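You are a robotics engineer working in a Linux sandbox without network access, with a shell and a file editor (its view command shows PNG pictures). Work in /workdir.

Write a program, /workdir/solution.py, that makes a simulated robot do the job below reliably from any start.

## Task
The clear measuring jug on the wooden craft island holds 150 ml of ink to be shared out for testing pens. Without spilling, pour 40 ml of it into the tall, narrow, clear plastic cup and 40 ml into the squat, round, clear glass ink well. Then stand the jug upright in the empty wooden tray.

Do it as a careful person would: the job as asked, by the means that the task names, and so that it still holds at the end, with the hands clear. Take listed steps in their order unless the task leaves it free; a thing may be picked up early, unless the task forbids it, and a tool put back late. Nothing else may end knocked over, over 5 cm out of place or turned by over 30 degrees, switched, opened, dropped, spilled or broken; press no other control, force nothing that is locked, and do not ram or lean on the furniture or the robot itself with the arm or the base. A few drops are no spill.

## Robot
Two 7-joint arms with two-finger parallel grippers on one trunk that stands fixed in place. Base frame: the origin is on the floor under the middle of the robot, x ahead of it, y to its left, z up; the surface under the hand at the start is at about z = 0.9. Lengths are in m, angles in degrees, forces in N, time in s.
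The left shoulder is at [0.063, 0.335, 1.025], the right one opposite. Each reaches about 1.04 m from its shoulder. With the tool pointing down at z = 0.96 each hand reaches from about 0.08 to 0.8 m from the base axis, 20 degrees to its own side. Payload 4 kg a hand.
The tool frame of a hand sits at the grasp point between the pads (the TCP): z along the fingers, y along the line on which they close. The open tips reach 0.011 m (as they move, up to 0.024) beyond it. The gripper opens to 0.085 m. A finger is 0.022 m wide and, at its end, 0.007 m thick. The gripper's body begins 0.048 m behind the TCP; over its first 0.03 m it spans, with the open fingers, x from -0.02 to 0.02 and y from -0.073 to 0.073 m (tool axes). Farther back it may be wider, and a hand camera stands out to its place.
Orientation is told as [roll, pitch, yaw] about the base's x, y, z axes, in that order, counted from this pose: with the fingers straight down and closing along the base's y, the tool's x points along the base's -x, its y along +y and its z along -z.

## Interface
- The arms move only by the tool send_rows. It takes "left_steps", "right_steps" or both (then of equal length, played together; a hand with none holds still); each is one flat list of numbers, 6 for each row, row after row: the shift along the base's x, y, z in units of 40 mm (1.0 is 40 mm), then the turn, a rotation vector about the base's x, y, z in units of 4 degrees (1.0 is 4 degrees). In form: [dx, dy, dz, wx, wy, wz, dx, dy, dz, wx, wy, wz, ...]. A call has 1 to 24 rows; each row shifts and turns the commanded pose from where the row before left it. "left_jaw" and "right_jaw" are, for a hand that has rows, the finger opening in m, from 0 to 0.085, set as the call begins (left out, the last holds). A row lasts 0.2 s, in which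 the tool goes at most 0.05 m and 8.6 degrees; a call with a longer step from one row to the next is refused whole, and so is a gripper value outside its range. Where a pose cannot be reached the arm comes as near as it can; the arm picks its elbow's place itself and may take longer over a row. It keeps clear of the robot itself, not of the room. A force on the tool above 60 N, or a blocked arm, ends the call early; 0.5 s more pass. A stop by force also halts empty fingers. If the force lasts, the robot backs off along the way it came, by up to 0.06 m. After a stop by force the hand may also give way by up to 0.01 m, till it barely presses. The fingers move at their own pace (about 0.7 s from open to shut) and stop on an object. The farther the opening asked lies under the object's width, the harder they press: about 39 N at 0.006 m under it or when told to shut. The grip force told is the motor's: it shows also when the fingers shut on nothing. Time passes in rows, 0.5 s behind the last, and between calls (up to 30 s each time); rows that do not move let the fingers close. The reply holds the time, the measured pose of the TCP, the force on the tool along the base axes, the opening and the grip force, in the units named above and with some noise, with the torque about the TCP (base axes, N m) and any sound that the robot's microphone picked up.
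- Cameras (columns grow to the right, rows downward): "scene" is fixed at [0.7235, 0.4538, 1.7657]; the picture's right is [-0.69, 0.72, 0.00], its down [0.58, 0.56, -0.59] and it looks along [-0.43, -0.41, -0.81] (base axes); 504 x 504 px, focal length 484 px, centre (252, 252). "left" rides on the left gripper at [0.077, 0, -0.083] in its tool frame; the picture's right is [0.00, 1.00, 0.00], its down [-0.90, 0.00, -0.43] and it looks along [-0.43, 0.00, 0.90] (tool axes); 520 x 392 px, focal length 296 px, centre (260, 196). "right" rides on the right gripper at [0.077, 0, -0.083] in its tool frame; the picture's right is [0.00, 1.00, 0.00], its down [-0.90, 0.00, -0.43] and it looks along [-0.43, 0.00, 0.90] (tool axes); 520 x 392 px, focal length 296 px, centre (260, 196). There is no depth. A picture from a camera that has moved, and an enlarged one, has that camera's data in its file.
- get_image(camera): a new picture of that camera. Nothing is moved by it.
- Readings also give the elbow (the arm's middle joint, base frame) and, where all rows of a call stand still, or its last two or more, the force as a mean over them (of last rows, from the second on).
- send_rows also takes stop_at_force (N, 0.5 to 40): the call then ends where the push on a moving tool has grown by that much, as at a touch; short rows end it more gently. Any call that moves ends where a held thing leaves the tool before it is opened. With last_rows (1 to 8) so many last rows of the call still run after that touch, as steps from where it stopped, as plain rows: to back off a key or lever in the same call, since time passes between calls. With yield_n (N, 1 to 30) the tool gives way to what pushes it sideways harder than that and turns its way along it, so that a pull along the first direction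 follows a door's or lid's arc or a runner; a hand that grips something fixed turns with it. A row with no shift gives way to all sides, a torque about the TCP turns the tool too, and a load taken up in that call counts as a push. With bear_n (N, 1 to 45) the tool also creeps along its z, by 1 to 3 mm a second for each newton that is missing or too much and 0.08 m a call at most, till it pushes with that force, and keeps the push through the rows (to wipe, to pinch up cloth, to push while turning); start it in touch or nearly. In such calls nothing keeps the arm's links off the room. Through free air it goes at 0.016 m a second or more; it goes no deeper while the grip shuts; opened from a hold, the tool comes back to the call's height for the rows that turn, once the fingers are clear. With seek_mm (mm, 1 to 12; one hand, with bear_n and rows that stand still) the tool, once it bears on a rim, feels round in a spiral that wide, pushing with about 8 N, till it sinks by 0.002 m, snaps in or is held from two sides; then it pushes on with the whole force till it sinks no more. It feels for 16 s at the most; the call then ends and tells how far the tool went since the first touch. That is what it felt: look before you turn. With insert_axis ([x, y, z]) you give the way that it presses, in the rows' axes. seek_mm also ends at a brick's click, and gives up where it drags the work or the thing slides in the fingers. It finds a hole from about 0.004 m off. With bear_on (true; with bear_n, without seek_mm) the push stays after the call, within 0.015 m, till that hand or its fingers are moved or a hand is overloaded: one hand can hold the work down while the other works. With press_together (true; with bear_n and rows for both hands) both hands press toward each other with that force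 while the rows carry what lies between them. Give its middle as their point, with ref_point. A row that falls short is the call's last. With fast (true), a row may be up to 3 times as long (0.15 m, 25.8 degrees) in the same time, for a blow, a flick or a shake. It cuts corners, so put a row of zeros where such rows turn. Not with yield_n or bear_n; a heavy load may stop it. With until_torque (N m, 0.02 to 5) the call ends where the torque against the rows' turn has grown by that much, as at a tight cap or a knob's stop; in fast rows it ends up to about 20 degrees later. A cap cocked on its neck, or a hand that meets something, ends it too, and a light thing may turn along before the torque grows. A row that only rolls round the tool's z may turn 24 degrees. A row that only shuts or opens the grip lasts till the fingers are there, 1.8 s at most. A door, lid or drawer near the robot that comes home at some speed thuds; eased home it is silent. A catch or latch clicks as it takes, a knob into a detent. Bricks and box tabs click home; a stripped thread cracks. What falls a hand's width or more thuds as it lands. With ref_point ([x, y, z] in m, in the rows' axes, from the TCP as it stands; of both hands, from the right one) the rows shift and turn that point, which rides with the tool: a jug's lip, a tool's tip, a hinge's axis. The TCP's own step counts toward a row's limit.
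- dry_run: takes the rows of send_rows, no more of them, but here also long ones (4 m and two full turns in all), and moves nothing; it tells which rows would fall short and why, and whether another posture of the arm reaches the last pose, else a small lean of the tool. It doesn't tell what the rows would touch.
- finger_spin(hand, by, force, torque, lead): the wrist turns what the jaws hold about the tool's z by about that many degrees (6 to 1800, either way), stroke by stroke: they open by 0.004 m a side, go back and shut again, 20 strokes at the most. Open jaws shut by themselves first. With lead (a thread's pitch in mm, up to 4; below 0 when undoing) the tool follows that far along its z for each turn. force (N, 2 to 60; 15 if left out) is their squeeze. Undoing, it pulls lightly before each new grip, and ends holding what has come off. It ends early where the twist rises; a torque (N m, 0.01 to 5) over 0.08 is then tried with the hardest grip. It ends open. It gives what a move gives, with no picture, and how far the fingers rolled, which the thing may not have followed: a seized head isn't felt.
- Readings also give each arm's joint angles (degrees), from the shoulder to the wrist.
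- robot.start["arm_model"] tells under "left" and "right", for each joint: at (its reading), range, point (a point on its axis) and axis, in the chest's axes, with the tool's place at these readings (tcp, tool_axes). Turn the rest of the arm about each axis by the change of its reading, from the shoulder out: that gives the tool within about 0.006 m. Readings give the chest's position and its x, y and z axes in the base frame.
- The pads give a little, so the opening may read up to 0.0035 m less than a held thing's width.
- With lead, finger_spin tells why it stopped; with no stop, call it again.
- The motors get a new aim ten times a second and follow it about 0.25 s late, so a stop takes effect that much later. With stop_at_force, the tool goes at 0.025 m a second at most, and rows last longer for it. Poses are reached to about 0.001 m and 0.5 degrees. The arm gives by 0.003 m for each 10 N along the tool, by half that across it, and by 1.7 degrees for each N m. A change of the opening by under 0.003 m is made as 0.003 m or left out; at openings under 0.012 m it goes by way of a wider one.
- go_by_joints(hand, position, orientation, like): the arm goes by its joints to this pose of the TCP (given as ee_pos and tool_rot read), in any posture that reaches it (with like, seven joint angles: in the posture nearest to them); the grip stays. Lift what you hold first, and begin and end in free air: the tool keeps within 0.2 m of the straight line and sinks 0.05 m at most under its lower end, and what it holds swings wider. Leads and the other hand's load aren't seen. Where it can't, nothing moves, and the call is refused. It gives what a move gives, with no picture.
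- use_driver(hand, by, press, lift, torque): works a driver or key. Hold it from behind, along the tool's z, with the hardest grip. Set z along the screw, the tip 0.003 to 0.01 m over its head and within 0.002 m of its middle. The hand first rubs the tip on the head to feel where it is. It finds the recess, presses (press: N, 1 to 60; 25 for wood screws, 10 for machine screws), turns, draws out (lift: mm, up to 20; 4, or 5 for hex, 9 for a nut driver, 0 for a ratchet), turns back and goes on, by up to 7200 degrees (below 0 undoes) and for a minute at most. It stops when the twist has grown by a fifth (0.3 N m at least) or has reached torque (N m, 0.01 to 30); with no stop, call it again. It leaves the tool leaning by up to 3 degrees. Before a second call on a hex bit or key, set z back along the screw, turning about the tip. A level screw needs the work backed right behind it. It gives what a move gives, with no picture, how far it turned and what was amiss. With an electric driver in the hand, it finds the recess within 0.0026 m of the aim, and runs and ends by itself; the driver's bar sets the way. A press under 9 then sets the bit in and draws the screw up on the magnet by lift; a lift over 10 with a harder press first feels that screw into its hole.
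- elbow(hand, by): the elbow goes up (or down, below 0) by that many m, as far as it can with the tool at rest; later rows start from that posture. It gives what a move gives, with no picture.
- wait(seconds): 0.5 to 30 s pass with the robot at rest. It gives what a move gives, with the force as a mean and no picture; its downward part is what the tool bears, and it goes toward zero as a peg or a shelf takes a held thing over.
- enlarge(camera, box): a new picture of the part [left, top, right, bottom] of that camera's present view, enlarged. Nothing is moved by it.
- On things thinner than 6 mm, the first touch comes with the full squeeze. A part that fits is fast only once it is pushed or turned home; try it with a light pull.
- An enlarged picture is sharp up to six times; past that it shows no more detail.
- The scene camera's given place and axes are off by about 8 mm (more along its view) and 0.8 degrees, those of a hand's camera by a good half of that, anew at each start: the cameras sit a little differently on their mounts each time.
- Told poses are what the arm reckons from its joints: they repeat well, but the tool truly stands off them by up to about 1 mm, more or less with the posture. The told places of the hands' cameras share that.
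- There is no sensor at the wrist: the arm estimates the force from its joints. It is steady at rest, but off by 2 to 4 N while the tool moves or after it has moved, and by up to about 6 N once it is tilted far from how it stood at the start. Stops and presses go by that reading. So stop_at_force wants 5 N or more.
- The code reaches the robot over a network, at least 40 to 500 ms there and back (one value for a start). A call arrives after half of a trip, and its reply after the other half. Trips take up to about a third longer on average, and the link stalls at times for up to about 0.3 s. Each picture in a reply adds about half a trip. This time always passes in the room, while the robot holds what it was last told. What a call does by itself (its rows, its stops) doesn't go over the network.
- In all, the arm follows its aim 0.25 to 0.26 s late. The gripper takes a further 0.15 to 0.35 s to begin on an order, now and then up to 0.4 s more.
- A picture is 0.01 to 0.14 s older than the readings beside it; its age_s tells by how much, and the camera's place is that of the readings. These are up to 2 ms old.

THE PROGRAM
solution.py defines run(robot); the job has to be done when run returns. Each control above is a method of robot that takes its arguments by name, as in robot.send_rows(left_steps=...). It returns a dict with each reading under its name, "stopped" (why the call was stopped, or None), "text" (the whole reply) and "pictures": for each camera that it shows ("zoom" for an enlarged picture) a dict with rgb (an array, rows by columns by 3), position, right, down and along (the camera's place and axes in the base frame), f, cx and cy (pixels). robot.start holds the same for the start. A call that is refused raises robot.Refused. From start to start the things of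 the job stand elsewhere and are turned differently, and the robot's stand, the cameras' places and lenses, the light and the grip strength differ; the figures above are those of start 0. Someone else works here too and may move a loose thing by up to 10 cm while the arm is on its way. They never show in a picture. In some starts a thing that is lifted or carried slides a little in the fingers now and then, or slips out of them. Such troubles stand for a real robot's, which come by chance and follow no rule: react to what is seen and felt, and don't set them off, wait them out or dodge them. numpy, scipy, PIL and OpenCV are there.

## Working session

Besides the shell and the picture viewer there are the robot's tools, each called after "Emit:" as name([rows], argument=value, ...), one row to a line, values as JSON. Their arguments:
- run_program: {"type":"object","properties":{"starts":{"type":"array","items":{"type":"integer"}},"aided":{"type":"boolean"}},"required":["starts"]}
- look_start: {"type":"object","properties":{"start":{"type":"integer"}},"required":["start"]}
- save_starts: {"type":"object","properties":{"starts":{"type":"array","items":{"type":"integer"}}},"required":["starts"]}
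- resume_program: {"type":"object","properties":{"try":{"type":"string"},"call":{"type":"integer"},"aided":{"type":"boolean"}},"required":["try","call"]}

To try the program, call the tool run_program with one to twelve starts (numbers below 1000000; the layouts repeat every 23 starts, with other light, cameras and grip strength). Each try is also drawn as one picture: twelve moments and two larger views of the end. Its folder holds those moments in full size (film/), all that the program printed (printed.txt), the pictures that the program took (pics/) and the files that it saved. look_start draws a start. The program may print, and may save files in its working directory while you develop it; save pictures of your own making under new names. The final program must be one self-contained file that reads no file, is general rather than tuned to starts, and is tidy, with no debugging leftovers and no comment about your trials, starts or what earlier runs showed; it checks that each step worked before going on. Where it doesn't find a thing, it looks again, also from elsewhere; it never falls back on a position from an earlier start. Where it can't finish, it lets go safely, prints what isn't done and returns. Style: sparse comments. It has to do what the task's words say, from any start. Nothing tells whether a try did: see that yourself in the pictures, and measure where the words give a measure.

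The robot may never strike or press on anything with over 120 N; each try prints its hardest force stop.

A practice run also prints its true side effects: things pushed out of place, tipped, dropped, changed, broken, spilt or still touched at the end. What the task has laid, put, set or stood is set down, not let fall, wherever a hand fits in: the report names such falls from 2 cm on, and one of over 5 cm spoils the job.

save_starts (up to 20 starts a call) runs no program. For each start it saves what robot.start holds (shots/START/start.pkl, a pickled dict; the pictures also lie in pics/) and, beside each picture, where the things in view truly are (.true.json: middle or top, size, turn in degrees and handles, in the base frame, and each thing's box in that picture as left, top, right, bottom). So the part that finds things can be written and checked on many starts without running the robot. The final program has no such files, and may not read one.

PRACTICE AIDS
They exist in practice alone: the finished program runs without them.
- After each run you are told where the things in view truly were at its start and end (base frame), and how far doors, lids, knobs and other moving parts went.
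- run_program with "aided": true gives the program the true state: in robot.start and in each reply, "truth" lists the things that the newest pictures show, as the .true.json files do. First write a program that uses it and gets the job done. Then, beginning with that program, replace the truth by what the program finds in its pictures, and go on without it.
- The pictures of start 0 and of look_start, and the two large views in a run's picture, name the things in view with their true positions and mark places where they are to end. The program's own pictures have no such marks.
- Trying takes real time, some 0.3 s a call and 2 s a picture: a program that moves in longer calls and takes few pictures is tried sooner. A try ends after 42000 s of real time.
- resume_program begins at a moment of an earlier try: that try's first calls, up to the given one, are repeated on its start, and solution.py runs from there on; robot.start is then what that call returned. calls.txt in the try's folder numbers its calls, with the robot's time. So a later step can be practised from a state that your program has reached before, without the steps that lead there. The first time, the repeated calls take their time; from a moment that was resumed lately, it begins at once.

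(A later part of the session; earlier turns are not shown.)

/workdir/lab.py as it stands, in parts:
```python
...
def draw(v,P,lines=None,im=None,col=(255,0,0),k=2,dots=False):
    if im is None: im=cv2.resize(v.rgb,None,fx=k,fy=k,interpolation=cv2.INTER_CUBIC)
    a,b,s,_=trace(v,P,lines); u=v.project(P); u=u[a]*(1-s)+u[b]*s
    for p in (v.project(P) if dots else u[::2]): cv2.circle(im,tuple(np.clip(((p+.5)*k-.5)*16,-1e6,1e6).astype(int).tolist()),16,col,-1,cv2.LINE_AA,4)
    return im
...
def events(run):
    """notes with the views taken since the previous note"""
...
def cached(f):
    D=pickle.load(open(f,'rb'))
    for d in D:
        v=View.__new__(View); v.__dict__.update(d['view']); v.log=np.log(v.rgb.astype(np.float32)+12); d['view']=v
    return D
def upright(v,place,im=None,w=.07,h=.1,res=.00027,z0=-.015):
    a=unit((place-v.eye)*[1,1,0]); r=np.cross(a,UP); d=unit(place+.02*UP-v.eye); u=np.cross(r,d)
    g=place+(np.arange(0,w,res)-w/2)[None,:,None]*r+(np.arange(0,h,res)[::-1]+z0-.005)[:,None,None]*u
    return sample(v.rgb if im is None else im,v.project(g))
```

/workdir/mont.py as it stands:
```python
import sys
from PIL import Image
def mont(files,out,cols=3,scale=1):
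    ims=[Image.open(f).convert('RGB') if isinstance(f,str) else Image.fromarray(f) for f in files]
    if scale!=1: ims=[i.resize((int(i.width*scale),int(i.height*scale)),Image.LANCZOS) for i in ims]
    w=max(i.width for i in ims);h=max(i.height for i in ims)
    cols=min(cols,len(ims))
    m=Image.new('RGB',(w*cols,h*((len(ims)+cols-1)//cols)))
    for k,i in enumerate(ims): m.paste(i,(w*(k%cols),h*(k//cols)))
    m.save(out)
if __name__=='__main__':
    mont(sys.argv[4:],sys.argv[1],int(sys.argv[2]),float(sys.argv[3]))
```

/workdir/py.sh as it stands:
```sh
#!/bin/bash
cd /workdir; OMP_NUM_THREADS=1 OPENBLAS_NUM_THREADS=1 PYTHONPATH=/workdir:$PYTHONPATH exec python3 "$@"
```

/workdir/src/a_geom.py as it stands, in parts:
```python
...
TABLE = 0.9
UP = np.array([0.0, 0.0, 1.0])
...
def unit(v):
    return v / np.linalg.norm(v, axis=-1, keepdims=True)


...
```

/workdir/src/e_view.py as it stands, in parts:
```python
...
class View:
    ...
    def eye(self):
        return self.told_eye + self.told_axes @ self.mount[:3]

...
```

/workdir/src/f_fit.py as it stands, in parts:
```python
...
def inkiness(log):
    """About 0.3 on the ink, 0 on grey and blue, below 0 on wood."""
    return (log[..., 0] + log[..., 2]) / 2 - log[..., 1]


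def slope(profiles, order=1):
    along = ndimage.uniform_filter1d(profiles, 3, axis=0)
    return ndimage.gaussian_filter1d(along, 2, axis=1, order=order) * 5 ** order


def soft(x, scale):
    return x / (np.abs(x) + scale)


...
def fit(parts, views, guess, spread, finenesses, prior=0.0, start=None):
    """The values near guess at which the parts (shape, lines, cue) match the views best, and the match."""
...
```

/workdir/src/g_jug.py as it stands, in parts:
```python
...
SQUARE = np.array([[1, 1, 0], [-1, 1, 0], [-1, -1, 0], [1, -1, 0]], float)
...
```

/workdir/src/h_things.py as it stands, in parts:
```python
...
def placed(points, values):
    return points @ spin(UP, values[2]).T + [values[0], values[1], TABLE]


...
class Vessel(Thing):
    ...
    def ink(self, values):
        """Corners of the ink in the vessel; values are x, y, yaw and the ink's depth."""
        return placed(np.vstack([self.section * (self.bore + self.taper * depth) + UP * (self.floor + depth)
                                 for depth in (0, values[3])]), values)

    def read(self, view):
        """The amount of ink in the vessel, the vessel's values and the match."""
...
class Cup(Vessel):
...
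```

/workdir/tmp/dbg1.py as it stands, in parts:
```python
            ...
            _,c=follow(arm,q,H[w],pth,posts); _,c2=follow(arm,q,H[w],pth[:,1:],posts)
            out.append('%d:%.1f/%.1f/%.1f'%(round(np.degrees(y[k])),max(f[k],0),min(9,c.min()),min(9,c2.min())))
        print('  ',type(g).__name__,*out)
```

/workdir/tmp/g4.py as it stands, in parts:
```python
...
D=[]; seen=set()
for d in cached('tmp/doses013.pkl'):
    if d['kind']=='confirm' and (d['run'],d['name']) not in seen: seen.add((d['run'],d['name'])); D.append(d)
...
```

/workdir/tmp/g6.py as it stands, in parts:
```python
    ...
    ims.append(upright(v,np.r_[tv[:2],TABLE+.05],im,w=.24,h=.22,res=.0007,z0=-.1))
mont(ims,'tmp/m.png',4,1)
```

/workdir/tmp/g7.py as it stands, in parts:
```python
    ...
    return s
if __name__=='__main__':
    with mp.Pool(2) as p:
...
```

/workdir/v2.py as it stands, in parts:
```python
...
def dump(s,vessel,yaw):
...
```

Emit:
run_program(starts=[253,254,255,256,257,258,259,260,261,262,263,264], aided=true)

```text
start 253: the program ran to its end; ended at 123 s after 48 calls; force stops 0; side effects: jug tipped; spilled 149 ml or g; jug is still touched; something was spilt; picture: runs/014_start253/film.png
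truly, at the start (base frame, m): measuring jug middle [0.447, 0.284, 0.972], turned 126.0 degrees; pen cup middle [0.523, 0.05, 0.942], turned 6.0 degrees; ink well middle [0.325, 0.09, 0.923], turned 130.0 degrees; finished work tray middle [0.369, -0.186, 0.917], turned -3.0 degrees; paste dispenser middle [0.396, -0.4, 0.956], turned 90.0 degrees; swatch card middle [0.65, -0.01, 0.901], turned 0.0 degrees; ink swab middle [0.6, 0.134, 0.904], turned 90.0 degrees; paste pot middle [0.496, -0.4, 0.923], turned 0.0 degrees
truly, at the end (base frame, m): measuring jug middle [0.693, 0.135, 1.179], turned -126.0 degrees; pen cup middle [0.523, 0.05, 0.942], turned 6.0 degrees; ink well middle [0.325, 0.09, 0.923], turned 130.0 degrees; finished work tray middle [0.369, -0.186, 0.917], turned -3.0 degrees; paste pump middle [0.415, -0.4, 1.044], slid to -0.0 (shut 0.0, open 0.013); ink swab middle [0.599, 0.134, 0.904], turned 89.0 degrees; book plate stamp middle [0.75, 0.16, 0.937], turned 90.0 degrees; paste dispenser middle [0.396, -0.4, 0.956], turned 90.0 degrees; art eraser middle [0.78, 0.03, 0.906], turned 70.0 degrees; blue paint cake middle [0.75, -0.09, 0.908], turned 0.0 degrees; blue ink pad middle [0.75, 0.28, 0.907], turned 90.0 degrees; paste pot middle [0.496, -0.4, 0.923], turned 0.0 degrees; sketch board middle [0.92, 0.08, 0.901], turned 90.0 degrees; yellow paint cake middle [0.75, -0.19, 0.908], turned 0.0 degrees
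truly, parts that move: paste pump slides from 0 (shut) to 13 (open) mm: -0 at the start, -0 to -0 on the way, -0 at the end
<run_path>.Stop: dumped
121.1 real 828

start 254: the program ran to its end; ended at 150 s after 60 calls; force stops 0; side effects: jug tipped; spilled 134 ml or g; jug is still touched; something was spilt; picture: runs/014_start254/film.png
truly, at the start (base frame, m): measuring jug middle [0.593, 0.257, 0.972], turned -85.0 degrees; pen cup middle [0.387, 0.183, 0.942], turned -120.0 degrees; ink well middle [0.573, -0.069, 0.923], turned -24.0 degrees; finished work tray middle [0.484, -0.22, 0.917], turned 0.0 degrees; paste pump middle [0.503, -0.4, 1.044], slid to -0.0 (shut 0.0, open 0.013); paste dispenser middle [0.484, -0.4, 0.956], turned 90.0 degrees; wrapping cloth middle [0.56, 0.57, 0.9], its own corners [[0.399, 0.391, 0.9], [0.739, 0.409, 0.9], [0.721, 0.749, 0.9], [0.381, 0.731, 0.9]], 100% lying open; paste pot middle [0.584, -0.4, 0.923], turned 0.0 degrees
truly, at the end (base frame, m): measuring jug middle [0.289, -0.047, 1.178], turned 63.0 degrees; pen cup middle [0.387, 0.183, 0.942], turned -120.0 degrees; ink well middle [0.573, -0.069, 0.923], turned -24.0 degrees; finished work tray middle [0.484, -0.22, 0.917], turned 0.0 degrees; paste pump middle [0.503, -0.4, 1.044], slid to -0.0 (shut 0.0, open 0.013); paste dispenser middle [0.484, -0.4, 0.956], turned 90.0 degrees; paste pot middle [0.584, -0.4, 0.923], turned 0.0 degrees
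truly, parts that move: paste pump slides from 0 (shut) to 13 (open) mm: -0 at the start, -0 to -0 on the way, -0 at the end
<run_path>.Stop: dumped
148.1 real 1347

start 255: the program ran to its end; ended at 141 s after 49 calls; force stops 0; side effects: jug tipped; spilled 150 ml or g; jug is still touched; something was spilt; picture: runs/014_start255/film.png
truly, at the start (base frame, m): measuring jug middle [0.491, 0.344, 0.972], turned -84.0 degrees; pen cup middle [0.324, -0.164, 0.942], turned -149.0 degrees; ink well middle [0.377, 0.07, 0.923], turned 2.0 degrees; finished work tray middle [0.48, -0.307, 0.917], turned 0.0 degrees; ink swab middle [0.65, 0.184, 0.904], turned 90.0 degrees; paste dispenser middle [0.48, -0.487, 0.956], turned 90.0 degrees
truly, at the end (base frame, m): measuring jug middle [0.452, -0.123, 1.179], turned 46.0 degrees; pen cup middle [0.324, -0.164, 0.942], turned -149.0 degrees; ink well middle [0.377, 0.07, 0.923], turned 2.0 degrees; finished work tray middle [0.48, -0.307, 0.917], turned 0.0 degrees; paste pump middle [0.499, -0.487, 1.044], slid to -0.0 (shut 0.0, open 0.013); paste dispenser middle [0.48, -0.487, 0.956], turned 90.0 degrees; swatch card middle [0.7, 0.04, 0.901], turned 0.0 degrees; paste pot middle [0.58, -0.487, 0.923], turned 0.0 degrees; ink swab middle [0.65, 0.184, 0.904], turned 90.0 degrees; blue paint cake middle [0.8, -0.04, 0.908], turned 0.0 degrees; yellow paint cake middle [0.8, -0.14, 0.908], turned 0.0 degrees
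truly, parts that move: paste pump slides from 0 (shut) to 13 (open) mm: -0 at the start, -0 to -0 on the way, -0 at the end
<run_path>.Stop: dumped
138.4 real 808

start 256: the program ran to its end; ended at 169 s after 70 calls; force stops 0; side effects: jug tipped; spilled 119 ml or g; jug is still touched; something was spilt; picture: runs/014_start256/film.png
truly, at the start (base frame, m): measuring jug middle [0.452, 0.29, 0.972], turned -137.0 degrees; pen cup middle [0.424, 0.073, 0.942], turned -96.0 degrees; ink well middle [0.631, -0.134, 0.923], turned -28.0 degrees; finished work tray middle [0.53, -0.34, 0.917], turned 0.0 degrees
truly, at the end (base frame, m): measuring jug middle [0.29, 0.165, 1.178], turned 35.0 degrees; pen cup middle [0.424, 0.073, 0.942], turned -96.0 degrees; ink well middle [0.631, -0.134, 0.923], turned -28.0 degrees; finished work tray middle [0.53, -0.34, 0.917], turned 0.0 degrees; paste pump middle [0.549, -0.52, 1.044], slid to -0.0 (shut 0.0, open 0.013); paste dispenser middle [0.53, -0.52, 0.956], turned 90.0 degrees
truly, parts that move: paste pump slides from 0 (shut) to 13 (open) mm: -0 at the start, -0 to -0 on the way, -0 at the end
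<run_path>.Stop: dumped
167.4 real 1456

start 257: the program ran to its end; ended at 132 s after 48 calls; force stops 0; side effects: jug tipped; spilled 140 ml or g; spilled 10 ml, which were soaked up; jug is still touched; something was spilt; picture: runs/014_start257/film.png
truly, at the start (base frame, m): measuring jug middle [0.514, 0.24, 0.972], turned -164.0 degrees; pen cup middle [0.36, 0.182, 0.942], turned -48.0 degrees; ink well middle [0.533, 0.078, 0.923], turned 112.0 degrees; finished work tray middle [0.454, -0.15, 0.917], turned 138.0 degrees; paste pump middle [0.499, -0.363, 1.044], slid to -0.0 (shut 0.0, open 0.013); paste dispenser middle [0.48, -0.363, 0.956], turned 90.0 degrees; swatch card middle [0.7, -0.01, 0.901], turned 0.0 degrees; ink swab middle [0.65, 0.134, 0.904], turned 90.0 degrees
truly, at the end (base frame, m): measuring jug middle [0.503, 0.214, 1.178], turned 72.0 degrees; pen cup middle [0.36, 0.182, 0.942], turned -48.0 degrees; ink well middle [0.533, 0.078, 0.923], turned 112.0 degrees; finished work tray middle [0.454, -0.15, 0.917], turned 138.0 degrees; paste pump middle [0.499, -0.363, 1.044], slid to -0.0 (shut 0.0, open 0.013); paste dispenser middle [0.48, -0.363, 0.956], turned 90.0 degrees; ink swab middle [0.65, 0.134, 0.904], turned 90.0 degrees; blue ink pad middle [0.8, 0.28, 0.907], turned 90.0 degrees; book plate stamp middle [0.8, 0.16, 0.937], turned 90.0 degrees; wrapping cloth middle [0.51, 0.57, 0.9], its own corners [[0.349, 0.391, 0.9], [0.689, 0.409, 0.9], [0.671, 0.749, 0.9], [0.331, 0.731, 0.9]], 100% lying open; paste pot middle [0.58, -0.363, 0.923], turned 0.0 degrees
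truly, parts that move: paste pump slides from 0 (shut) to 13 (open) mm: -0 at the start, -0 to -0 on the way, -0 at the end
<run_path>.Stop: dumped
130.6 real 716

start 258: the program ran to its end; ended at 190 s after 70 calls; force stops 0; side effects: jug tipped; spilled 128 ml or g; jug is still touched; something was spilt; picture: runs/014_start258/film.png
truly, at the start (base frame, m): measuring jug middle [0.571, 0.282, 0.972], turned 24.0 degrees; pen cup middle [0.453, 0.078, 0.942], turned 53.0 degrees; ink well middle [0.45, -0.01, 0.923], turned 59.0 degrees; finished work tray middle [0.544, -0.215, 0.917], turned -175.0 degrees; paste pump middle [0.549, -0.437, 1.044], slid to -0.0 (shut 0.0, open 0.013)
truly, at the end (base frame, m): measuring jug middle [0.696, 0.089, 1.179], turned -166.0 degrees; pen cup middle [0.453, 0.078, 0.942], turned 53.0 degrees; ink well middle [0.45, -0.01, 0.923], turned 59.0 degrees; finished work tray middle [0.544, -0.215, 0.917], turned -175.0 degrees; paste pump middle [0.549, -0.437, 1.044], slid to -0.0 (shut 0.0, open 0.013); ink swab middle [0.7, 0.134, 0.904], turned 90.0 degrees; swatch card middle [0.75, -0.01, 0.901], turned 0.0 degrees; paste dispenser middle [0.53, -0.437, 0.956], turned 90.0 degrees; book plate stamp middle [0.85, 0.16, 0.937], turned 90.0 degrees; art eraser middle [0.88, 0.03, 0.906], turned 70.0 degrees; blue paint cake middle [0.85, -0.09, 0.908], turned 0.0 degrees; blue ink pad middle [0.85, 0.28, 0.907], turned 90.0 degrees; paste pot middle [0.63, -0.437, 0.923], turned 0.0 degrees
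truly, parts that move: paste pump slides from 0 (shut) to 13 (open) mm: -0 at the start, -0 to -0 on the way, -0 at the end
<run_path>.Stop: dumped
188.2 real 1359

start 259: the program ran to its end; ended at 185 s after 62 calls; force stops 0; side effects: jug tipped; spilled 144 ml or g; jug is still touched; something was spilt; picture: runs/014_start259/film.png
truly, at the start (base frame, m): measuring jug middle [0.416, 0.281, 0.972], turned 17.0 degrees; pen cup middle [0.535, 0.158, 0.942], turned 176.0 degrees; ink well middle [0.427, 0.127, 0.923], turned -173.0 degrees; finished work tray middle [0.445, -0.083, 0.917], turned -109.0 degrees; paste pump middle [0.421, -0.4, 1.044], slid to -0.0 (shut 0.0, open 0.013); paste dispenser middle [0.402, -0.4, 0.956], turned 90.0 degrees; ink swab middle [0.65, 0.134, 0.904], turned 90.0 degrees; wrapping cloth middle [0.51, 0.57, 0.9], its own corners [[0.349, 0.391, 0.9], [0.689, 0.409, 0.9], [0.671, 0.749, 0.9], [0.331, 0.731, 0.9]], 100% lying open; swatch card middle [0.7, -0.01, 0.901], turned 0.0 degrees
truly, at the end (base frame, m): measuring jug middle [0.702, 0.341, 1.179], turned -111.0 degrees; pen cup middle [0.535, 0.158, 0.942], turned 176.0 degrees; ink well middle [0.427, 0.127, 0.923], turned -173.0 degrees; finished work tray middle [0.445, -0.083, 0.917], turned -109.0 degrees; paste pump middle [0.421, -0.4, 1.044], slid to -0.0 (shut 0.0, open 0.013); paste dispenser middle [0.402, -0.4, 0.956], turned 90.0 degrees; blue ink pad middle [0.8, 0.28, 0.907], turned 90.0 degrees; book plate stamp middle [0.8, 0.16, 0.937], turned 90.0 degrees; ink swab middle [0.65, 0.134, 0.904], turned 90.0 degrees; paste pot middle [0.502, -0.4, 0.923], turned 0.0 degrees; art eraser middle [0.83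, 0.03, 0.906], turned 70.0 degrees; swatch card middle [0.7, -0.01, 0.901], turned 0.0 degrees
truly, parts that move: paste pump slides from 0 (shut) to 13 (open) mm: -0 at the start, -0 to -0 on the way, -0 at the end
<run_path>.Stop: dumped
182.5 real 1361

start 260: the program ran to its end; ended at 189 s after 70 calls; force stops 0; side effects: jug tipped; spilled 126 ml or g; jug is still touched; something was spilt; picture: runs/014_start260/film.png
truly, at the start (base frame, m): measuring jug middle [0.517, 0.251, 0.972], turned 121.0 degrees; pen cup middle [0.449, 0.044, 0.942], turned -160.0 degrees; ink well middle [0.597, 0.088, 0.923], turned -72.0 degrees; finished work tray middle [0.528, -0.176, 0.917], turned -48.0 degrees; paste pump middle [0.52, -0.4, 1.044], slid to -0.0 (shut 0.0, open 0.013); paste dispenser middle [0.501, -0.4, 0.956], turned 90.0 degrees; ink swab middle [0.7, 0.134, 0.904], turned 90.0 degrees
truly, at the end (base frame, m): measuring jug middle [0.623, 0.223, 1.179], turned -127.0 degrees; pen cup middle [0.449, 0.044, 0.942], turned -160.0 degrees; ink well middle [0.597, 0.088, 0.923], turned -72.0 degrees; finished work tray middle [0.528, -0.176, 0.917], turned -48.0 degrees; paste pump middle [0.52, -0.4, 1.044], slid to -0.0 (shut 0.0, open 0.013); ink swab middle [0.7, 0.134, 0.904], turned 90.0 degrees; paste dispenser middle [0.501, -0.4, 0.956], turned 90.0 degrees; book plate stamp middle [0.85, 0.16, 0.937], turned 90.0 degrees; swatch card middle [0.75, -0.01, 0.901], turned 0.0 degrees; paste pot middle [0.601, -0.4, 0.923], turned 0.0 degrees
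truly, parts that move: paste pump slides from 0 (shut) to 13 (open) mm: -0 at the start, -0 to -0 on the way, -0 at the end
<run_path>.Stop: dumped
186.9 real 1332

start 261: the program ran to its end; ended at 156 s after 55 calls; force stops 0; side effects: jug tipped; spilled 137 ml or g; jug is still touched; something was spilt; picture: runs/014_start261/film.png
truly, at the start (base frame, m): measuring jug middle [0.503, 0.285, 0.972], turned 89.0 degrees; pen cup middle [0.406, 0.109, 0.942], turned 153.0 degrees; ink well middle [0.526, 0.129, 0.923], turned -138.0 degrees; finished work tray middle [0.387, -0.098, 0.917], turned 160.0 degrees; paste dispenser middle [0.43, -0.36, 0.956], turned 90.0 degrees; swatch card middle [0.65, -0.01, 0.901], turned 0.0 degrees; wrapping cloth middle [0.46, 0.57, 0.9], its own corners [[0.299, 0.391, 0.9], [0.639, 0.409, 0.9], [0.621, 0.749, 0.9], [0.281, 0.731, 0.9]], 100% lying open; ink swab middle [0.6, 0.134, 0.904], turned 90.0 degrees; paste pot middle [0.53, -0.36, 0.923], turned 0.0 degrees
truly, at the end (base frame, m): measuring jug middle [0.645, 0.277, 1.178], turned -103.0 degrees; pen cup middle [0.406, 0.109, 0.942], turned 153.0 degrees; ink well middle [0.526, 0.129, 0.923], turned -138.0 degrees; finished work tray middle [0.387, -0.098, 0.917], turned 160.0 degrees; paste pump middle [0.449, -0.36, 1.044], slid to -0.0 (shut 0.0, open 0.013); ink swab middle [0.6, 0.134, 0.904], turned 90.0 degrees; paste dispenser middle [0.43, -0.36, 0.956], turned 90.0 degrees; swatch card middle [0.65, -0.01, 0.901], turned 0.0 degrees; paste pot middle [0.53, -0.36, 0.923], turned 0.0 degrees; blue paint cake middle [0.75, -0.09, 0.908], turned 0.0 degrees
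truly, parts that move: paste pump slides from 0 (shut) to 13 (open) mm: -0 at the start, -0 to -0 on the way, -0 at the end
<run_path>.Stop: dumped
153.7 real 930

start 262: the program ran to its end; ended at 171 s after 64 calls; force stops 0; side effects: jug tipped; spilled 120 ml or g; jug is still touched; something was spilt; picture: runs/014_start262/film.png
truly, at the start (base frame, m): measuring jug middle [0.587, 0.308, 0.972], turned 179.0 degrees; pen cup middle [0.575, 0.015, 0.942], turned 102.0 degrees; ink well middle [0.572, 0.152, 0.923], turned 42.0 degrees; finished work tray middle [0.543, -0.213, 0.917], turned 168.0 degrees; paste pump middle [0.498, -0.4, 1.044], slid to -0.0 (shut 0.0, open 0.013); paste dispenser middle [0.479, -0.4, 0.956], turned 90.0 degrees; ink swab middle [0.7, 0.134, 0.904], turned 90.0 degrees
truly, at the end (base frame, m): measuring jug middle [0.706, 0.296, 1.18], turned -106.0 degrees; pen cup middle [0.575, 0.015, 0.942], turned 102.0 degrees; ink well middle [0.572, 0.152, 0.923], turned 43.0 degrees; finished work tray middle [0.543, -0.213, 0.917], turned 168.0 degrees; paste pump middle [0.498, -0.4, 1.044], slid to -0.0 (shut 0.0, open 0.013); ink swab middle [0.7, 0.134, 0.904], turned 90.0 degrees; paste dispenser middle [0.479, -0.4, 0.956], turned 90.0 degrees; book plate stamp middle [0.85, 0.16, 0.937], turned 90.0 degrees; blue ink pad middle [0.85, 0.28, 0.907], turned 90.0 degrees; swatch card middle [0.75, -0.01, 0.901], turned 0.0 degrees; paste pot middle [0.579, -0.4, 0.923], turned 0.0 degrees
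truly, parts that move: paste pump slides from 0 (shut) to 13 (open) mm: -0 at the start, -0 to -0 on the way, -0 at the end
<run_path>.Stop: dumped
169.2 real 1202

start 263: the program ran to its end; ended at 147 s after 60 calls; force stops 0; side effects: spilled 16 ml or g; jug was dropped, not set down; something was spilt; picture: runs/014_start263/film.png
truly, at the start (base frame, m): measuring jug middle [0.413, 0.205, 0.972], turned -78.0 degrees; pen cup middle [0.486, -0.152, 0.942], turned 167.0 degrees; ink well middle [0.343, -0.081, 0.923], turned 93.0 degrees; finished work tray middle [0.43, -0.305, 0.917], turned 0.0 degrees; paste pump middle [0.449, -0.485, 1.044], slid to -0.0 (shut 0.0, open 0.013); ink swab middle [0.6, 0.084, 0.904], turned 90.0 degrees; paste dispenser middle [0.43, -0.485, 0.956], turned 90.0 degrees; swatch card middle [0.65, -0.06, 0.901], turned 0.0 degrees
truly, at the end (base frame, m): measuring jug middle [0.496, -0.063, 0.972], turned -90.0 degrees; pen cup middle [0.46, -0.128, 0.942], turned 145.0 degrees; ink well middle [0.343, -0.081, 0.923], turned 93.0 degrees; finished work tray middle [0.43, -0.305, 0.917], turned 0.0 degrees; paste pump middle [0.449, -0.485, 1.044], slid to -0.0 (shut 0.0, open 0.013); paste dispenser middle [0.43, -0.485, 0.956], turned 90.0 degrees; swatch card middle [0.65, -0.06, 0.901], turned 0.0 degrees; ink swab middle [0.6, 0.084, 0.904], turned 90.0 degrees; paste pot middle [0.53, -0.485, 0.923], turned 0.0 degrees; blue paint cake middle [0.75, -0.14, 0.908], turned 0.0 degrees; art eraser middle [0.78, -0.02, 0.906], turned 70.0 degrees; yellow paint cake middle [0.75, -0.24, 0.908], turned 0.0 degrees
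truly, parts that move: paste pump slides from 0 (shut) to 13 (open) mm: -0 at the start, -0 to -0 on the way, -0 at the end
Refused: row 1 steps farther than a row can; nothing moved
142.2 real 1216

start 264: the program ran to its end; ended at 178 s after 64 calls; force stops 0; side effects: jug tipped; spilled 131 ml or g; jug is still touched; something was spilt; picture: runs/014_start264/film.png
truly, at the start (base frame, m): measuring jug middle [0.449, 0.201, 0.972], turned -150.0 degrees; pen cup middle [0.288, -0.033, 0.942], turned 144.0 degrees; ink well middle [0.453, -0.056, 0.923], turned -21.0 degrees; finished work tray middle [0.465, -0.261, 0.917], turned 7.0 degrees; paste pump middle [0.386, -0.45, 1.044], slid to -0.0 (shut 0.0, open 0.013); paste dispenser middle [0.367, -0.45, 0.956], turned 90.0 degrees; ink swab middle [0.6, 0.084, 0.904], turned 90.0 degrees; paste pot middle [0.467, -0.45, 0.923], turned 0.0 degrees; swatch card middle [0.65, -0.06, 0.901], turned 0.0 degrees
truly, at the end (base frame, m): measuring jug middle [0.63, 0.025, 1.18], turned -145.0 degrees; pen cup middle [0.288, -0.033, 0.942], turned 144.0 degrees; ink well middle [0.453, -0.056, 0.923], turned -21.0 degrees; finished work tray middle [0.465, -0.261, 0.917], turned 7.0 degrees; paste pump middle [0.386, -0.45, 1.044], slid to -0.0 (shut 0.0, open 0.013); paste dispenser middle [0.367, -0.45, 0.956], turned 90.0 degrees; ink swab middle [0.6, 0.084, 0.904], turned 90.0 degrees; swatch card middle [0.65, -0.06, 0.901], turned 0.0 degrees; book plate stamp middle [0.75, 0.11, 0.937], turned 90.0 degrees; paste pot middle [0.467, -0.45, 0.923], turned 0.0 degrees; art eraser middle [0.78, -0.02, 0.906], turned 70.0 degrees; blue paint cake middle [0.75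, -0.14, 0.908], turned 0.0 degrees; yellow paint cake middle [0.75, -0.24, 0.908], turned 0.0 degrees; blue ink pad middle [0.75, 0.23, 0.907], turned 90.0 degrees
truly, parts that move: paste pump slides from 0 (shut) to 13 (open) mm: -0 at the start, -0 to -0 on the way, -0 at the end
<run_path>.Stop: dumped
175.3 real 1143
```

```bash
cd /workdir
for n in 253 254 255 256 257 258 259 260 261 262 263 264; do echo -n "$n: "; grep -E "dose|hold" runs/014_start$n/notes.txt | awk '{ if($2=="hold"){ match($0,/V[0-9]+/); printf "%s ",substr($0,RSTART,RLENGTH)} else {if($3!=t) printf "[%s] ",$3; t=$3; printf "%s(%s) ",$8,substr($9,3)} }'; echo; done; for n in 253 254 255 256 257 258 259 260 261 262 263 264; do echo -n "$n: "; grep -E "confirm|search jug" runs/014_start$n/notes.txt | cut -d' ' -f3- | tr '\n' '|'; echo; done; tail -32 runs/014_start263/notes.txt | grep -v "^ " | cut -c1-100
```

```text
253: V150 V150 
254: V146 V152 [71.10] 12.4(.32) 12.6(.29) 13.3(.30) 12.9(.32) V130 
255: V156 V152 
256: V153 V151 [70.70] 11.5(.26) 10.7(.29) 11.5(.26) 10.5(.28) V138 [72.35] 29.2(.25) 27.7(.25) 28.7(.27) 28.1(.27) V122 
257: V142 V142 
258: V147 V145 [71.15] 3.7(.24) 4.8(.23) 3.0(.24) 1.8(.24) V137 [73.20] 24.6(.27) 24.7(.28) 24.6(.28) 24.7(.28) V122 
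259: V151 V142 [70.75] 9.4(.12) 0.4(.11) 1.5(.11) 9.8(.09) V148 
260: V150 V151 [70.90] 6.1(.24) 5.8(.24) 5.9(.23) 4.3(.24) V141 [72.80] 27.4(.35) 27.2(.35) 27.4(.36) 27.4(.36) V126 
261: V150 V148 [70.95] 15.4(.46) 15.4(.46) V134 
262: V145 V131 [71.25] 13.7(.43) 13.5(.43) V138 [72.80] 31.5(.43) 31.5(.43) V118 
263: V147 V150 [71.00] 10.1(.47) 10.0(.48) V138 [72.70] 23.6(.46) 23.6(.47) V123 
264: V149 V146 [70.85] 9.2(.43) 9.1(.43) V138 [72.55] 22.2(.43) 22.2(.43) V127 
253: jug -1,1,-128 m0.31|jug 0,-1,1 m0.16|jug 0,1,1 m0.16|cup 1,2,1 m0.15|
254: jug 2,2,85 m0.43|jug 6,2,-4 m0.12|jug 1,2,-1 m0.14|cup -1,-1,-3 m0.20|
255: jug 1,5,82 m0.37|jug 6,2,-3 m0.13|jug -0,1,0 m0.16|cup 0,-1,-1 m0.24|
256: jug 7,1,135 m0.35|jug 2,1,-0 m0.19|jug 1,-1,-1 m0.19|cup 0,-2,3 m0.16|
257: jug 2,2,165 m0.39|jug 1,1,1 m0.19|jug 0,0,-0 m0.16|cup 0,-0,-1 m0.17|
258: jug 2,-1,-22 m0.43|jug -0,-1,0 m0.15|jug -2,-1,1 m0.13|cup -2,0,-3 m0.15|
259: jug -3,3,-15 m0.33|jug 0,-0,1 m0.19|jug 0,-0,1 m0.12|cup 0,-0,0 m0.17|
260: jug 1,1,-122 m0.43|jug -0,-0,-1 m0.16|jug 1,1,2 m0.16|cup 1,-1,0 m0.18|
261: jug 0,-2,-89 m0.38|jug -0,-2,-0 m0.13|jug -1,-2,-1 m0.17|well -2,3,-0 m0.17|
262: jug -1,-0,-180 m0.36|jug 1,1,0 m0.21|jug 1,-1,-1 m0.15|well -1,2,0 m0.18|
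263: jug 1,2,77 m0.38|jug 6,2,-5 m0.13|jug 3,-0,-3 m0.14|well -1,1,-0 m0.19|
264: jug 3,1,150 m0.37|jug 1,-0,-0 m0.21|jug 0,0,1 m0.18|well -1,2,-0 m0.17|
121 dose 72.70 V137 was 10.0 now 23.6 m0.46 b106
121 dose 72.70 V137 was 10.0 now 23.6 m0.47 b106
121 hold p[ 2 -1 20] V123 m0.15 tilt 50.1/49 e[0 1 2] w46.7
134 dump -0.09
Traceback (most recent call last):
Refused: row 1 steps farther than a row can; nothing moved
```

View /workdir/runs/014_start263/film.png

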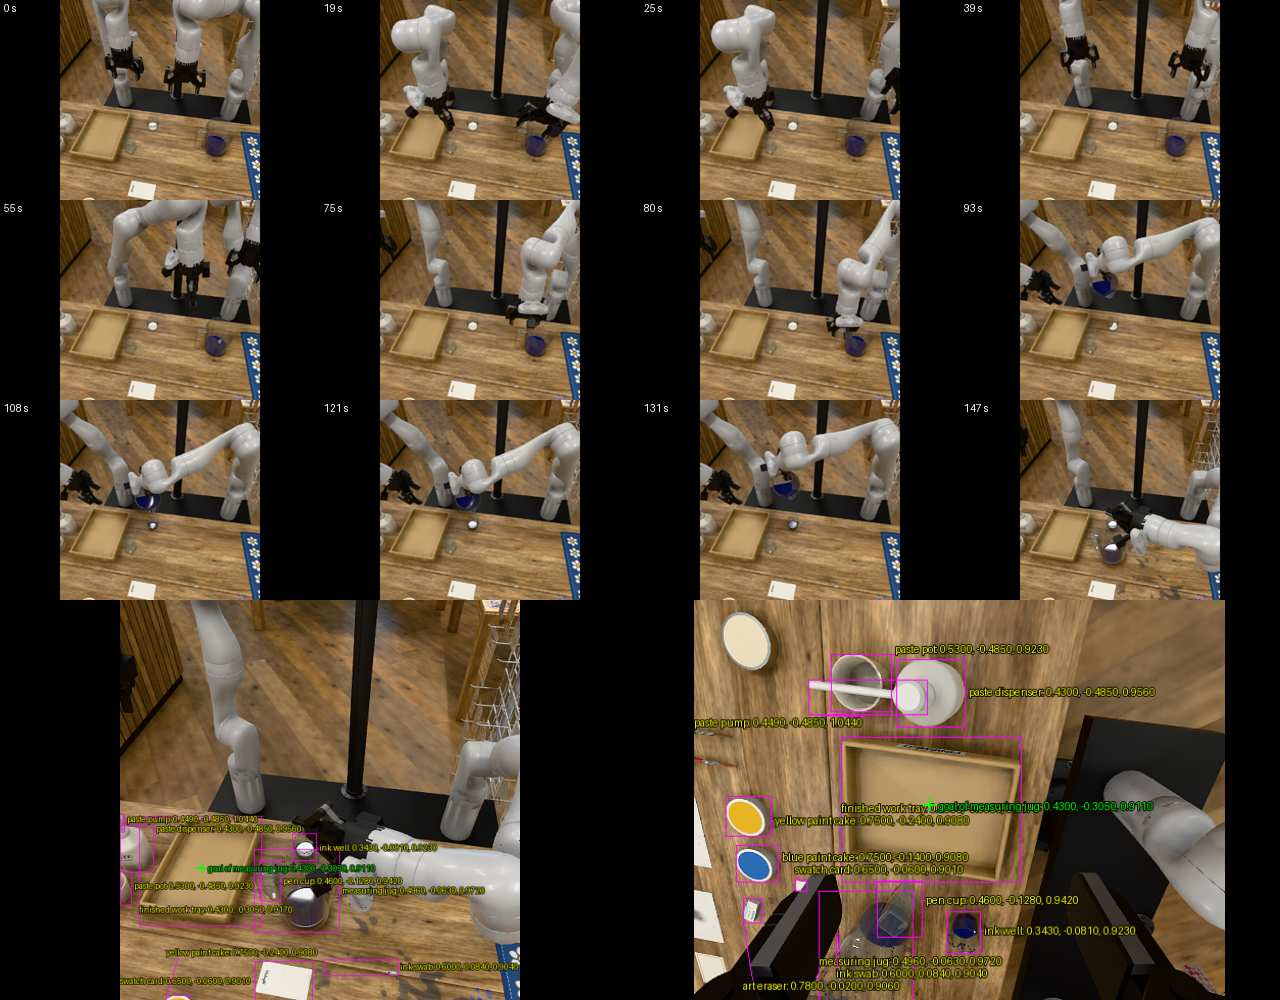

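```bash
cd /workdir && grep -E "hold|leg" runs/014_start263/notes.txt | cut -c1-80; grep -h hold runs/014_start2{54,56,58,59,60,61,62,64}/notes.txt | awk '{print $NF}' | tr '\n' ' '; cat > tmp/g8.py <<'E'
from lab import *
D=[]; TR={254:16,256:31,258:22,259:6,260:24,261:13,262:30,264:19}
for run in sorted(glob.glob('runs/014_*')):
    E=events(run); last=[e for e in E if e.kind=='dose'][-1:]
    for e in E:
        if e.kind=='dose' or (e.kind=='confirm' and e.name in('cup','ink well')):
            v=e.views[-1]; v.mount=v.mount.copy(); v.log=None
            D.append(dict(run=run[-3:],kind=e.kind,name=e.name,view=v.__dict__,values=e.values[e.name],now=getattr(e,'now',0),truth=e.truth,state=e.state,top=getattr(e,'top',0),ml=TR.get(int(run[-3:])) if last and e.kind=='dose' and e.top==last[0].top else None))
pickle.dump(D,open('tmp/doses014.pkl','wb'))
ims=[]; seen={}
for d in cached('tmp/doses014.pkl'):
    if d['kind']=='dose' and d['name']=='cup': seen[d['run'],d['top']]=d
for d in seen.values():
    c=Cup(); c.values=d['values']; v=d['view']; a,x,m=c.read(v); depth=a/1e6/4/c.bore**2
    im=draw(v,c.ink([*x,depth]),None,None,(0,255,0),1,dots=True)
    im=upright(v,c.place,im,w=.075,h=.085,res=.0002,z0=-.022).copy(); cv2.putText(im,'%s %.1f %.2f true %s'%(d['run'],a,m,d['ml']),(2,14),0,.5,(255,255,255),1); ims.append(im)
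mont(ims,'tmp/m.png',4,1)
E
./py.sh tmp/g8.py
```

```text
56 leg well left r1 c0.3
82 leg well left r1 c0.3
95 hold p[ 0 -2 22] V147 m0.14 tilt 51.9/52 e[0 0 0] w46.7
100 hold p[ 2  1 20] V150 m0.16 tilt 51.4/51 e[0 2 1] w46.7
108 hold p[ 2 -1 19] V138 m0.16 tilt 50.1/49 e[1 0 1] w46.7
121 hold p[ 2 -1 20] V123 m0.15 tilt 50.1/49 e[0 1 2] w46.7
    self.fill(goal, leg)
w48.6 w48.6 w48.6 w48.5 w48.5 w48.5 w48.5 w48.0 w48.0 w48.0 w48.0 w49.1 w49.1 w49.1 w49.1 w49.1 w49.1 w49.1 w49.2 w49.2 w49.2 w49.3 w49.3 w48.8 w48.8 w48.8 w48.8 w48.8 w48.8 
```

View /workdir/tmp/m.png

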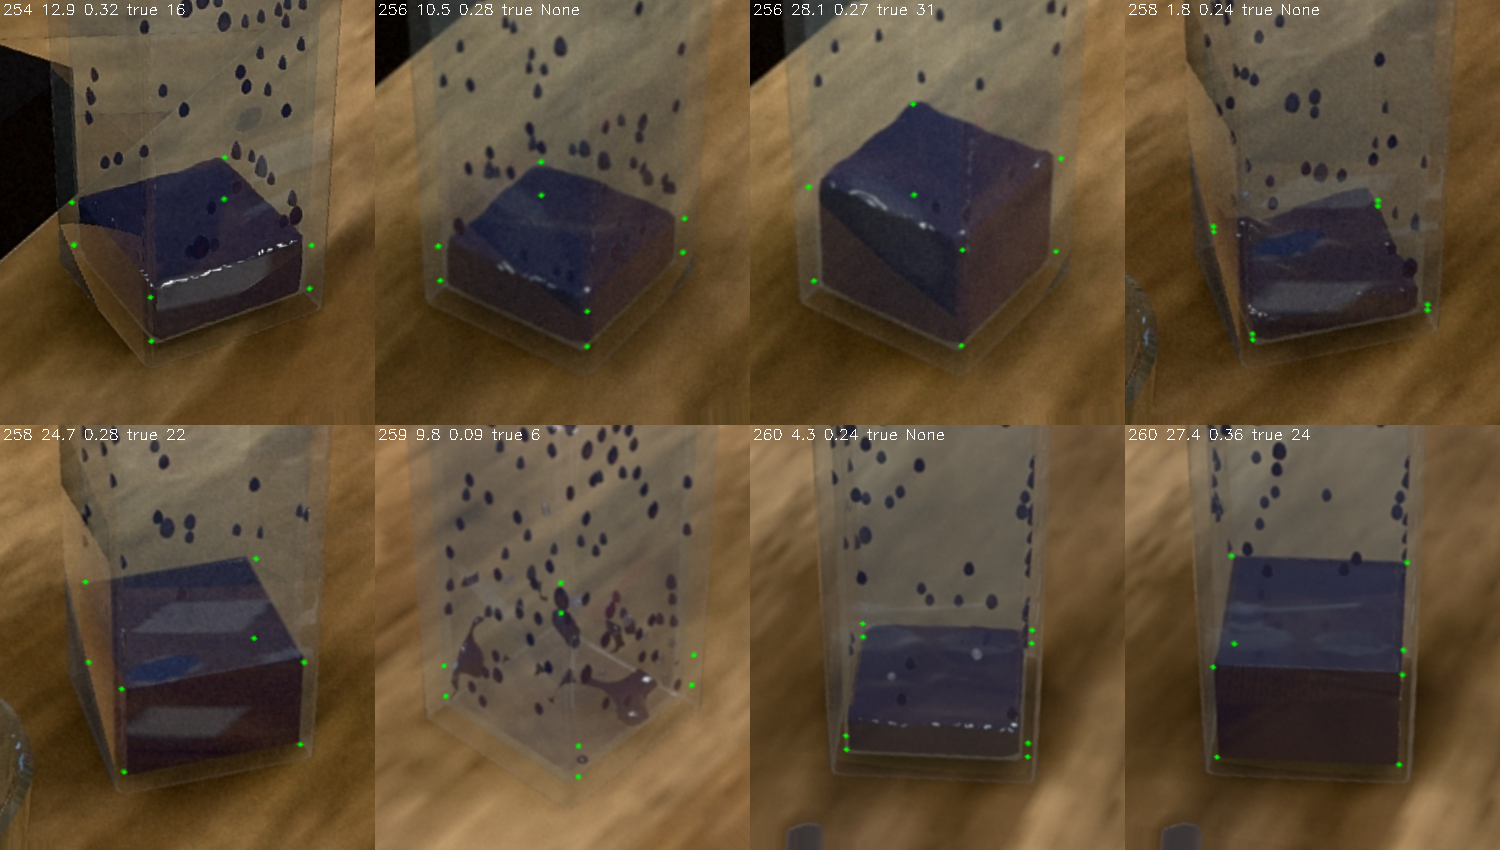

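```bash
cd /workdir && cat > tmp/g9.py <<'E'
from lab import *
import multiprocessing as mp
D=[d for d in cached('tmp/doses013.pkl')+cached('tmp/doses014.pkl') if d['kind']=='dose' and d['name']=='cup']
def cue(p):
    v=np.clip(inkiness(p),-.2,.3)-.15*p[...,1]
    glint=np.clip((p.min(-1)-4.9)/.3,0,1)
    return soft(-slope(v*(1-glint)+glint*-.45),.2)
def shape(x): return placed(np.vstack([SQUARE*x[4]+UP*z for z in (.003,.003+x[3])]),x)
def one(d):
    v=d['view']; parts=[(shape,None,cue)]; sp=np.array([.0015,.0015,.04,.003,.0005])
    F=[fit(parts,[v],[*d['values'],z,.0169],sp,(.002,.001),.004) for z in np.arange(.003,.06,.006)]
    x,m=fit(parts,[v],max(F,key=lambda i:i[1])[0],sp/2,(.0008,.0005))
    return x,m
if __name__=='__main__':
    with mp.Pool(2) as p: R=p.map(one,D)
    ims=[]; seen={}
    for d,(x,m) in zip(D,R): seen.setdefault((d['run'],d.get('top',d['now'])),[]).append((d,x,m))
    for k,l in seen.items():
        d,x,m=l[0]; v=d['view']; a=unit((x[:2]-v.eye[:2])); e=(x-d['values'][[0,1,2,2,2]])[:2]*1000
        print(d['run'],'old %.1f'%d['now'],d.get('ml') or '',' '.join('%.1f/%.1f'%(y[3]*1e3,y[4]*1e3) for _,y,_ in l),'m%.2f shift %.1f'%(m,e@a))
        im=draw(v,shape(x),None,None,(0,255,0),1); im=upright(v,np.r_[d['values'][:2],TABLE],im,w=.06,h=.08,res=.0003).copy(); cv2.putText(im,'%s %.1f/%.1f'%(d['run'],x[3]*1e3,x[4]*1e3),(2,14),0,.5,(255,255,255),1); ims.append(im)
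    mont(ims,'tmp/m.png',10,1)
E
./py.sh tmp/g9.py
```

```text
230 old 14.3  14.2/15.9 m0.27 shift 0.5
230 old 39.5  33.4/16.3 m0.31 shift -2.7
231 old 15.2  15.2/16.2 m0.30 shift 0.4
231 old 41.1  34.2/17.3 m0.34 shift -0.5
232 old 25.2  22.7/16.0 m0.33 shift 0.9
232 old 45.9  41.4/16.5 m0.35 shift -0.6
233 old 23.8  21.6/16.3 m0.32 shift 1.5
233 old 49.6  39.9/17.9 m0.39 shift -0.8
234 old 24.1  22.0/16.0 m0.30 shift 1.2
234 old 41.6  35.9/16.2 m0.29 shift 1.3
235 old 14.1  14.4/16.0 m0.31 shift 0.9
235 old 35.7  30.9/17.0 m0.34 shift -0.3
235 old 45.9  37.3/17.7 m0.36 shift -0.9
236 old 12.5  13.3/16.1 m0.29 shift 0.3
236 old 30.1  27.3/16.2 m0.31 shift 0.5
236 old 46.4  38.5/17.2 m0.36 shift -0.3
237 old 11.8  12.4/15.9 m0.27 shift 0.2
237 old 37.1  32.3/16.3 m0.32 shift -1.8
237 old 43.4  36.6/16.8 m0.33 shift -2.5
238 old 8.0  9.4/16.2 m0.32 shift 0.7
238 old 26.2  23.8/16.4 m0.33 shift 0.9
238 old 44.3  37.0/17.4 m0.36 shift 0.0
239 old 10.4  10.3/16.3 m0.31 shift 0.6
239 old 27.8  24.1/16.6 m0.35 shift 0.8
239 old 43.8  36.3/17.2 m0.39 shift -0.6
240 old 7.8  8.9/16.1 m0.34 shift -4.0
240 old 28.9  23.8/17.4 m0.36 shift -4.6
240 old 48.4  42.0/18.0 m0.33 shift -5.2
241 old 16.4  15.7/15.7 m0.29 shift -3.1
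241 old 13.8  32.5/15.4 m0.25 shift -6.9
241 old 47.9  40.0/16.6 m0.35 shift -1.4
254 old 12.4 16 12.7/16.1 13.2/16.1 13.4/16.1 13.1/16.1 m0.38 shift 2.0
256 old 11.5  12.1/16.1 11.7/16.0 12.0/15.9 11.6/16.0 m0.30 shift 1.6
256 old 29.2 31 26.0/16.1 25.4/16.0 26.3/16.0 25.9/16.0 m0.34 shift 1.6
258 old 3.7  6.2/16.0 6.6/15.7 4.1/17.0 3.9/16.2 m0.30 shift 0.8
258 old 24.6 22 21.9/16.3 22.2/16.2 22.2/16.2 22.0/16.3 m0.32 shift -1.1
259 old 9.4 6 10.4/16.3 6.4/16.1 3.9/16.7 10.6/16.0 m0.13 shift 1.8
260 old 6.1  6.8/16.3 6.8/16.3 6.7/16.2 5.5/16.4 m0.31 shift 1.3
260 old 27.4 24 23.1/17.1 23.0/17.1 23.0/17.1 23.1/17.0 m0.36 shift -0.3
```

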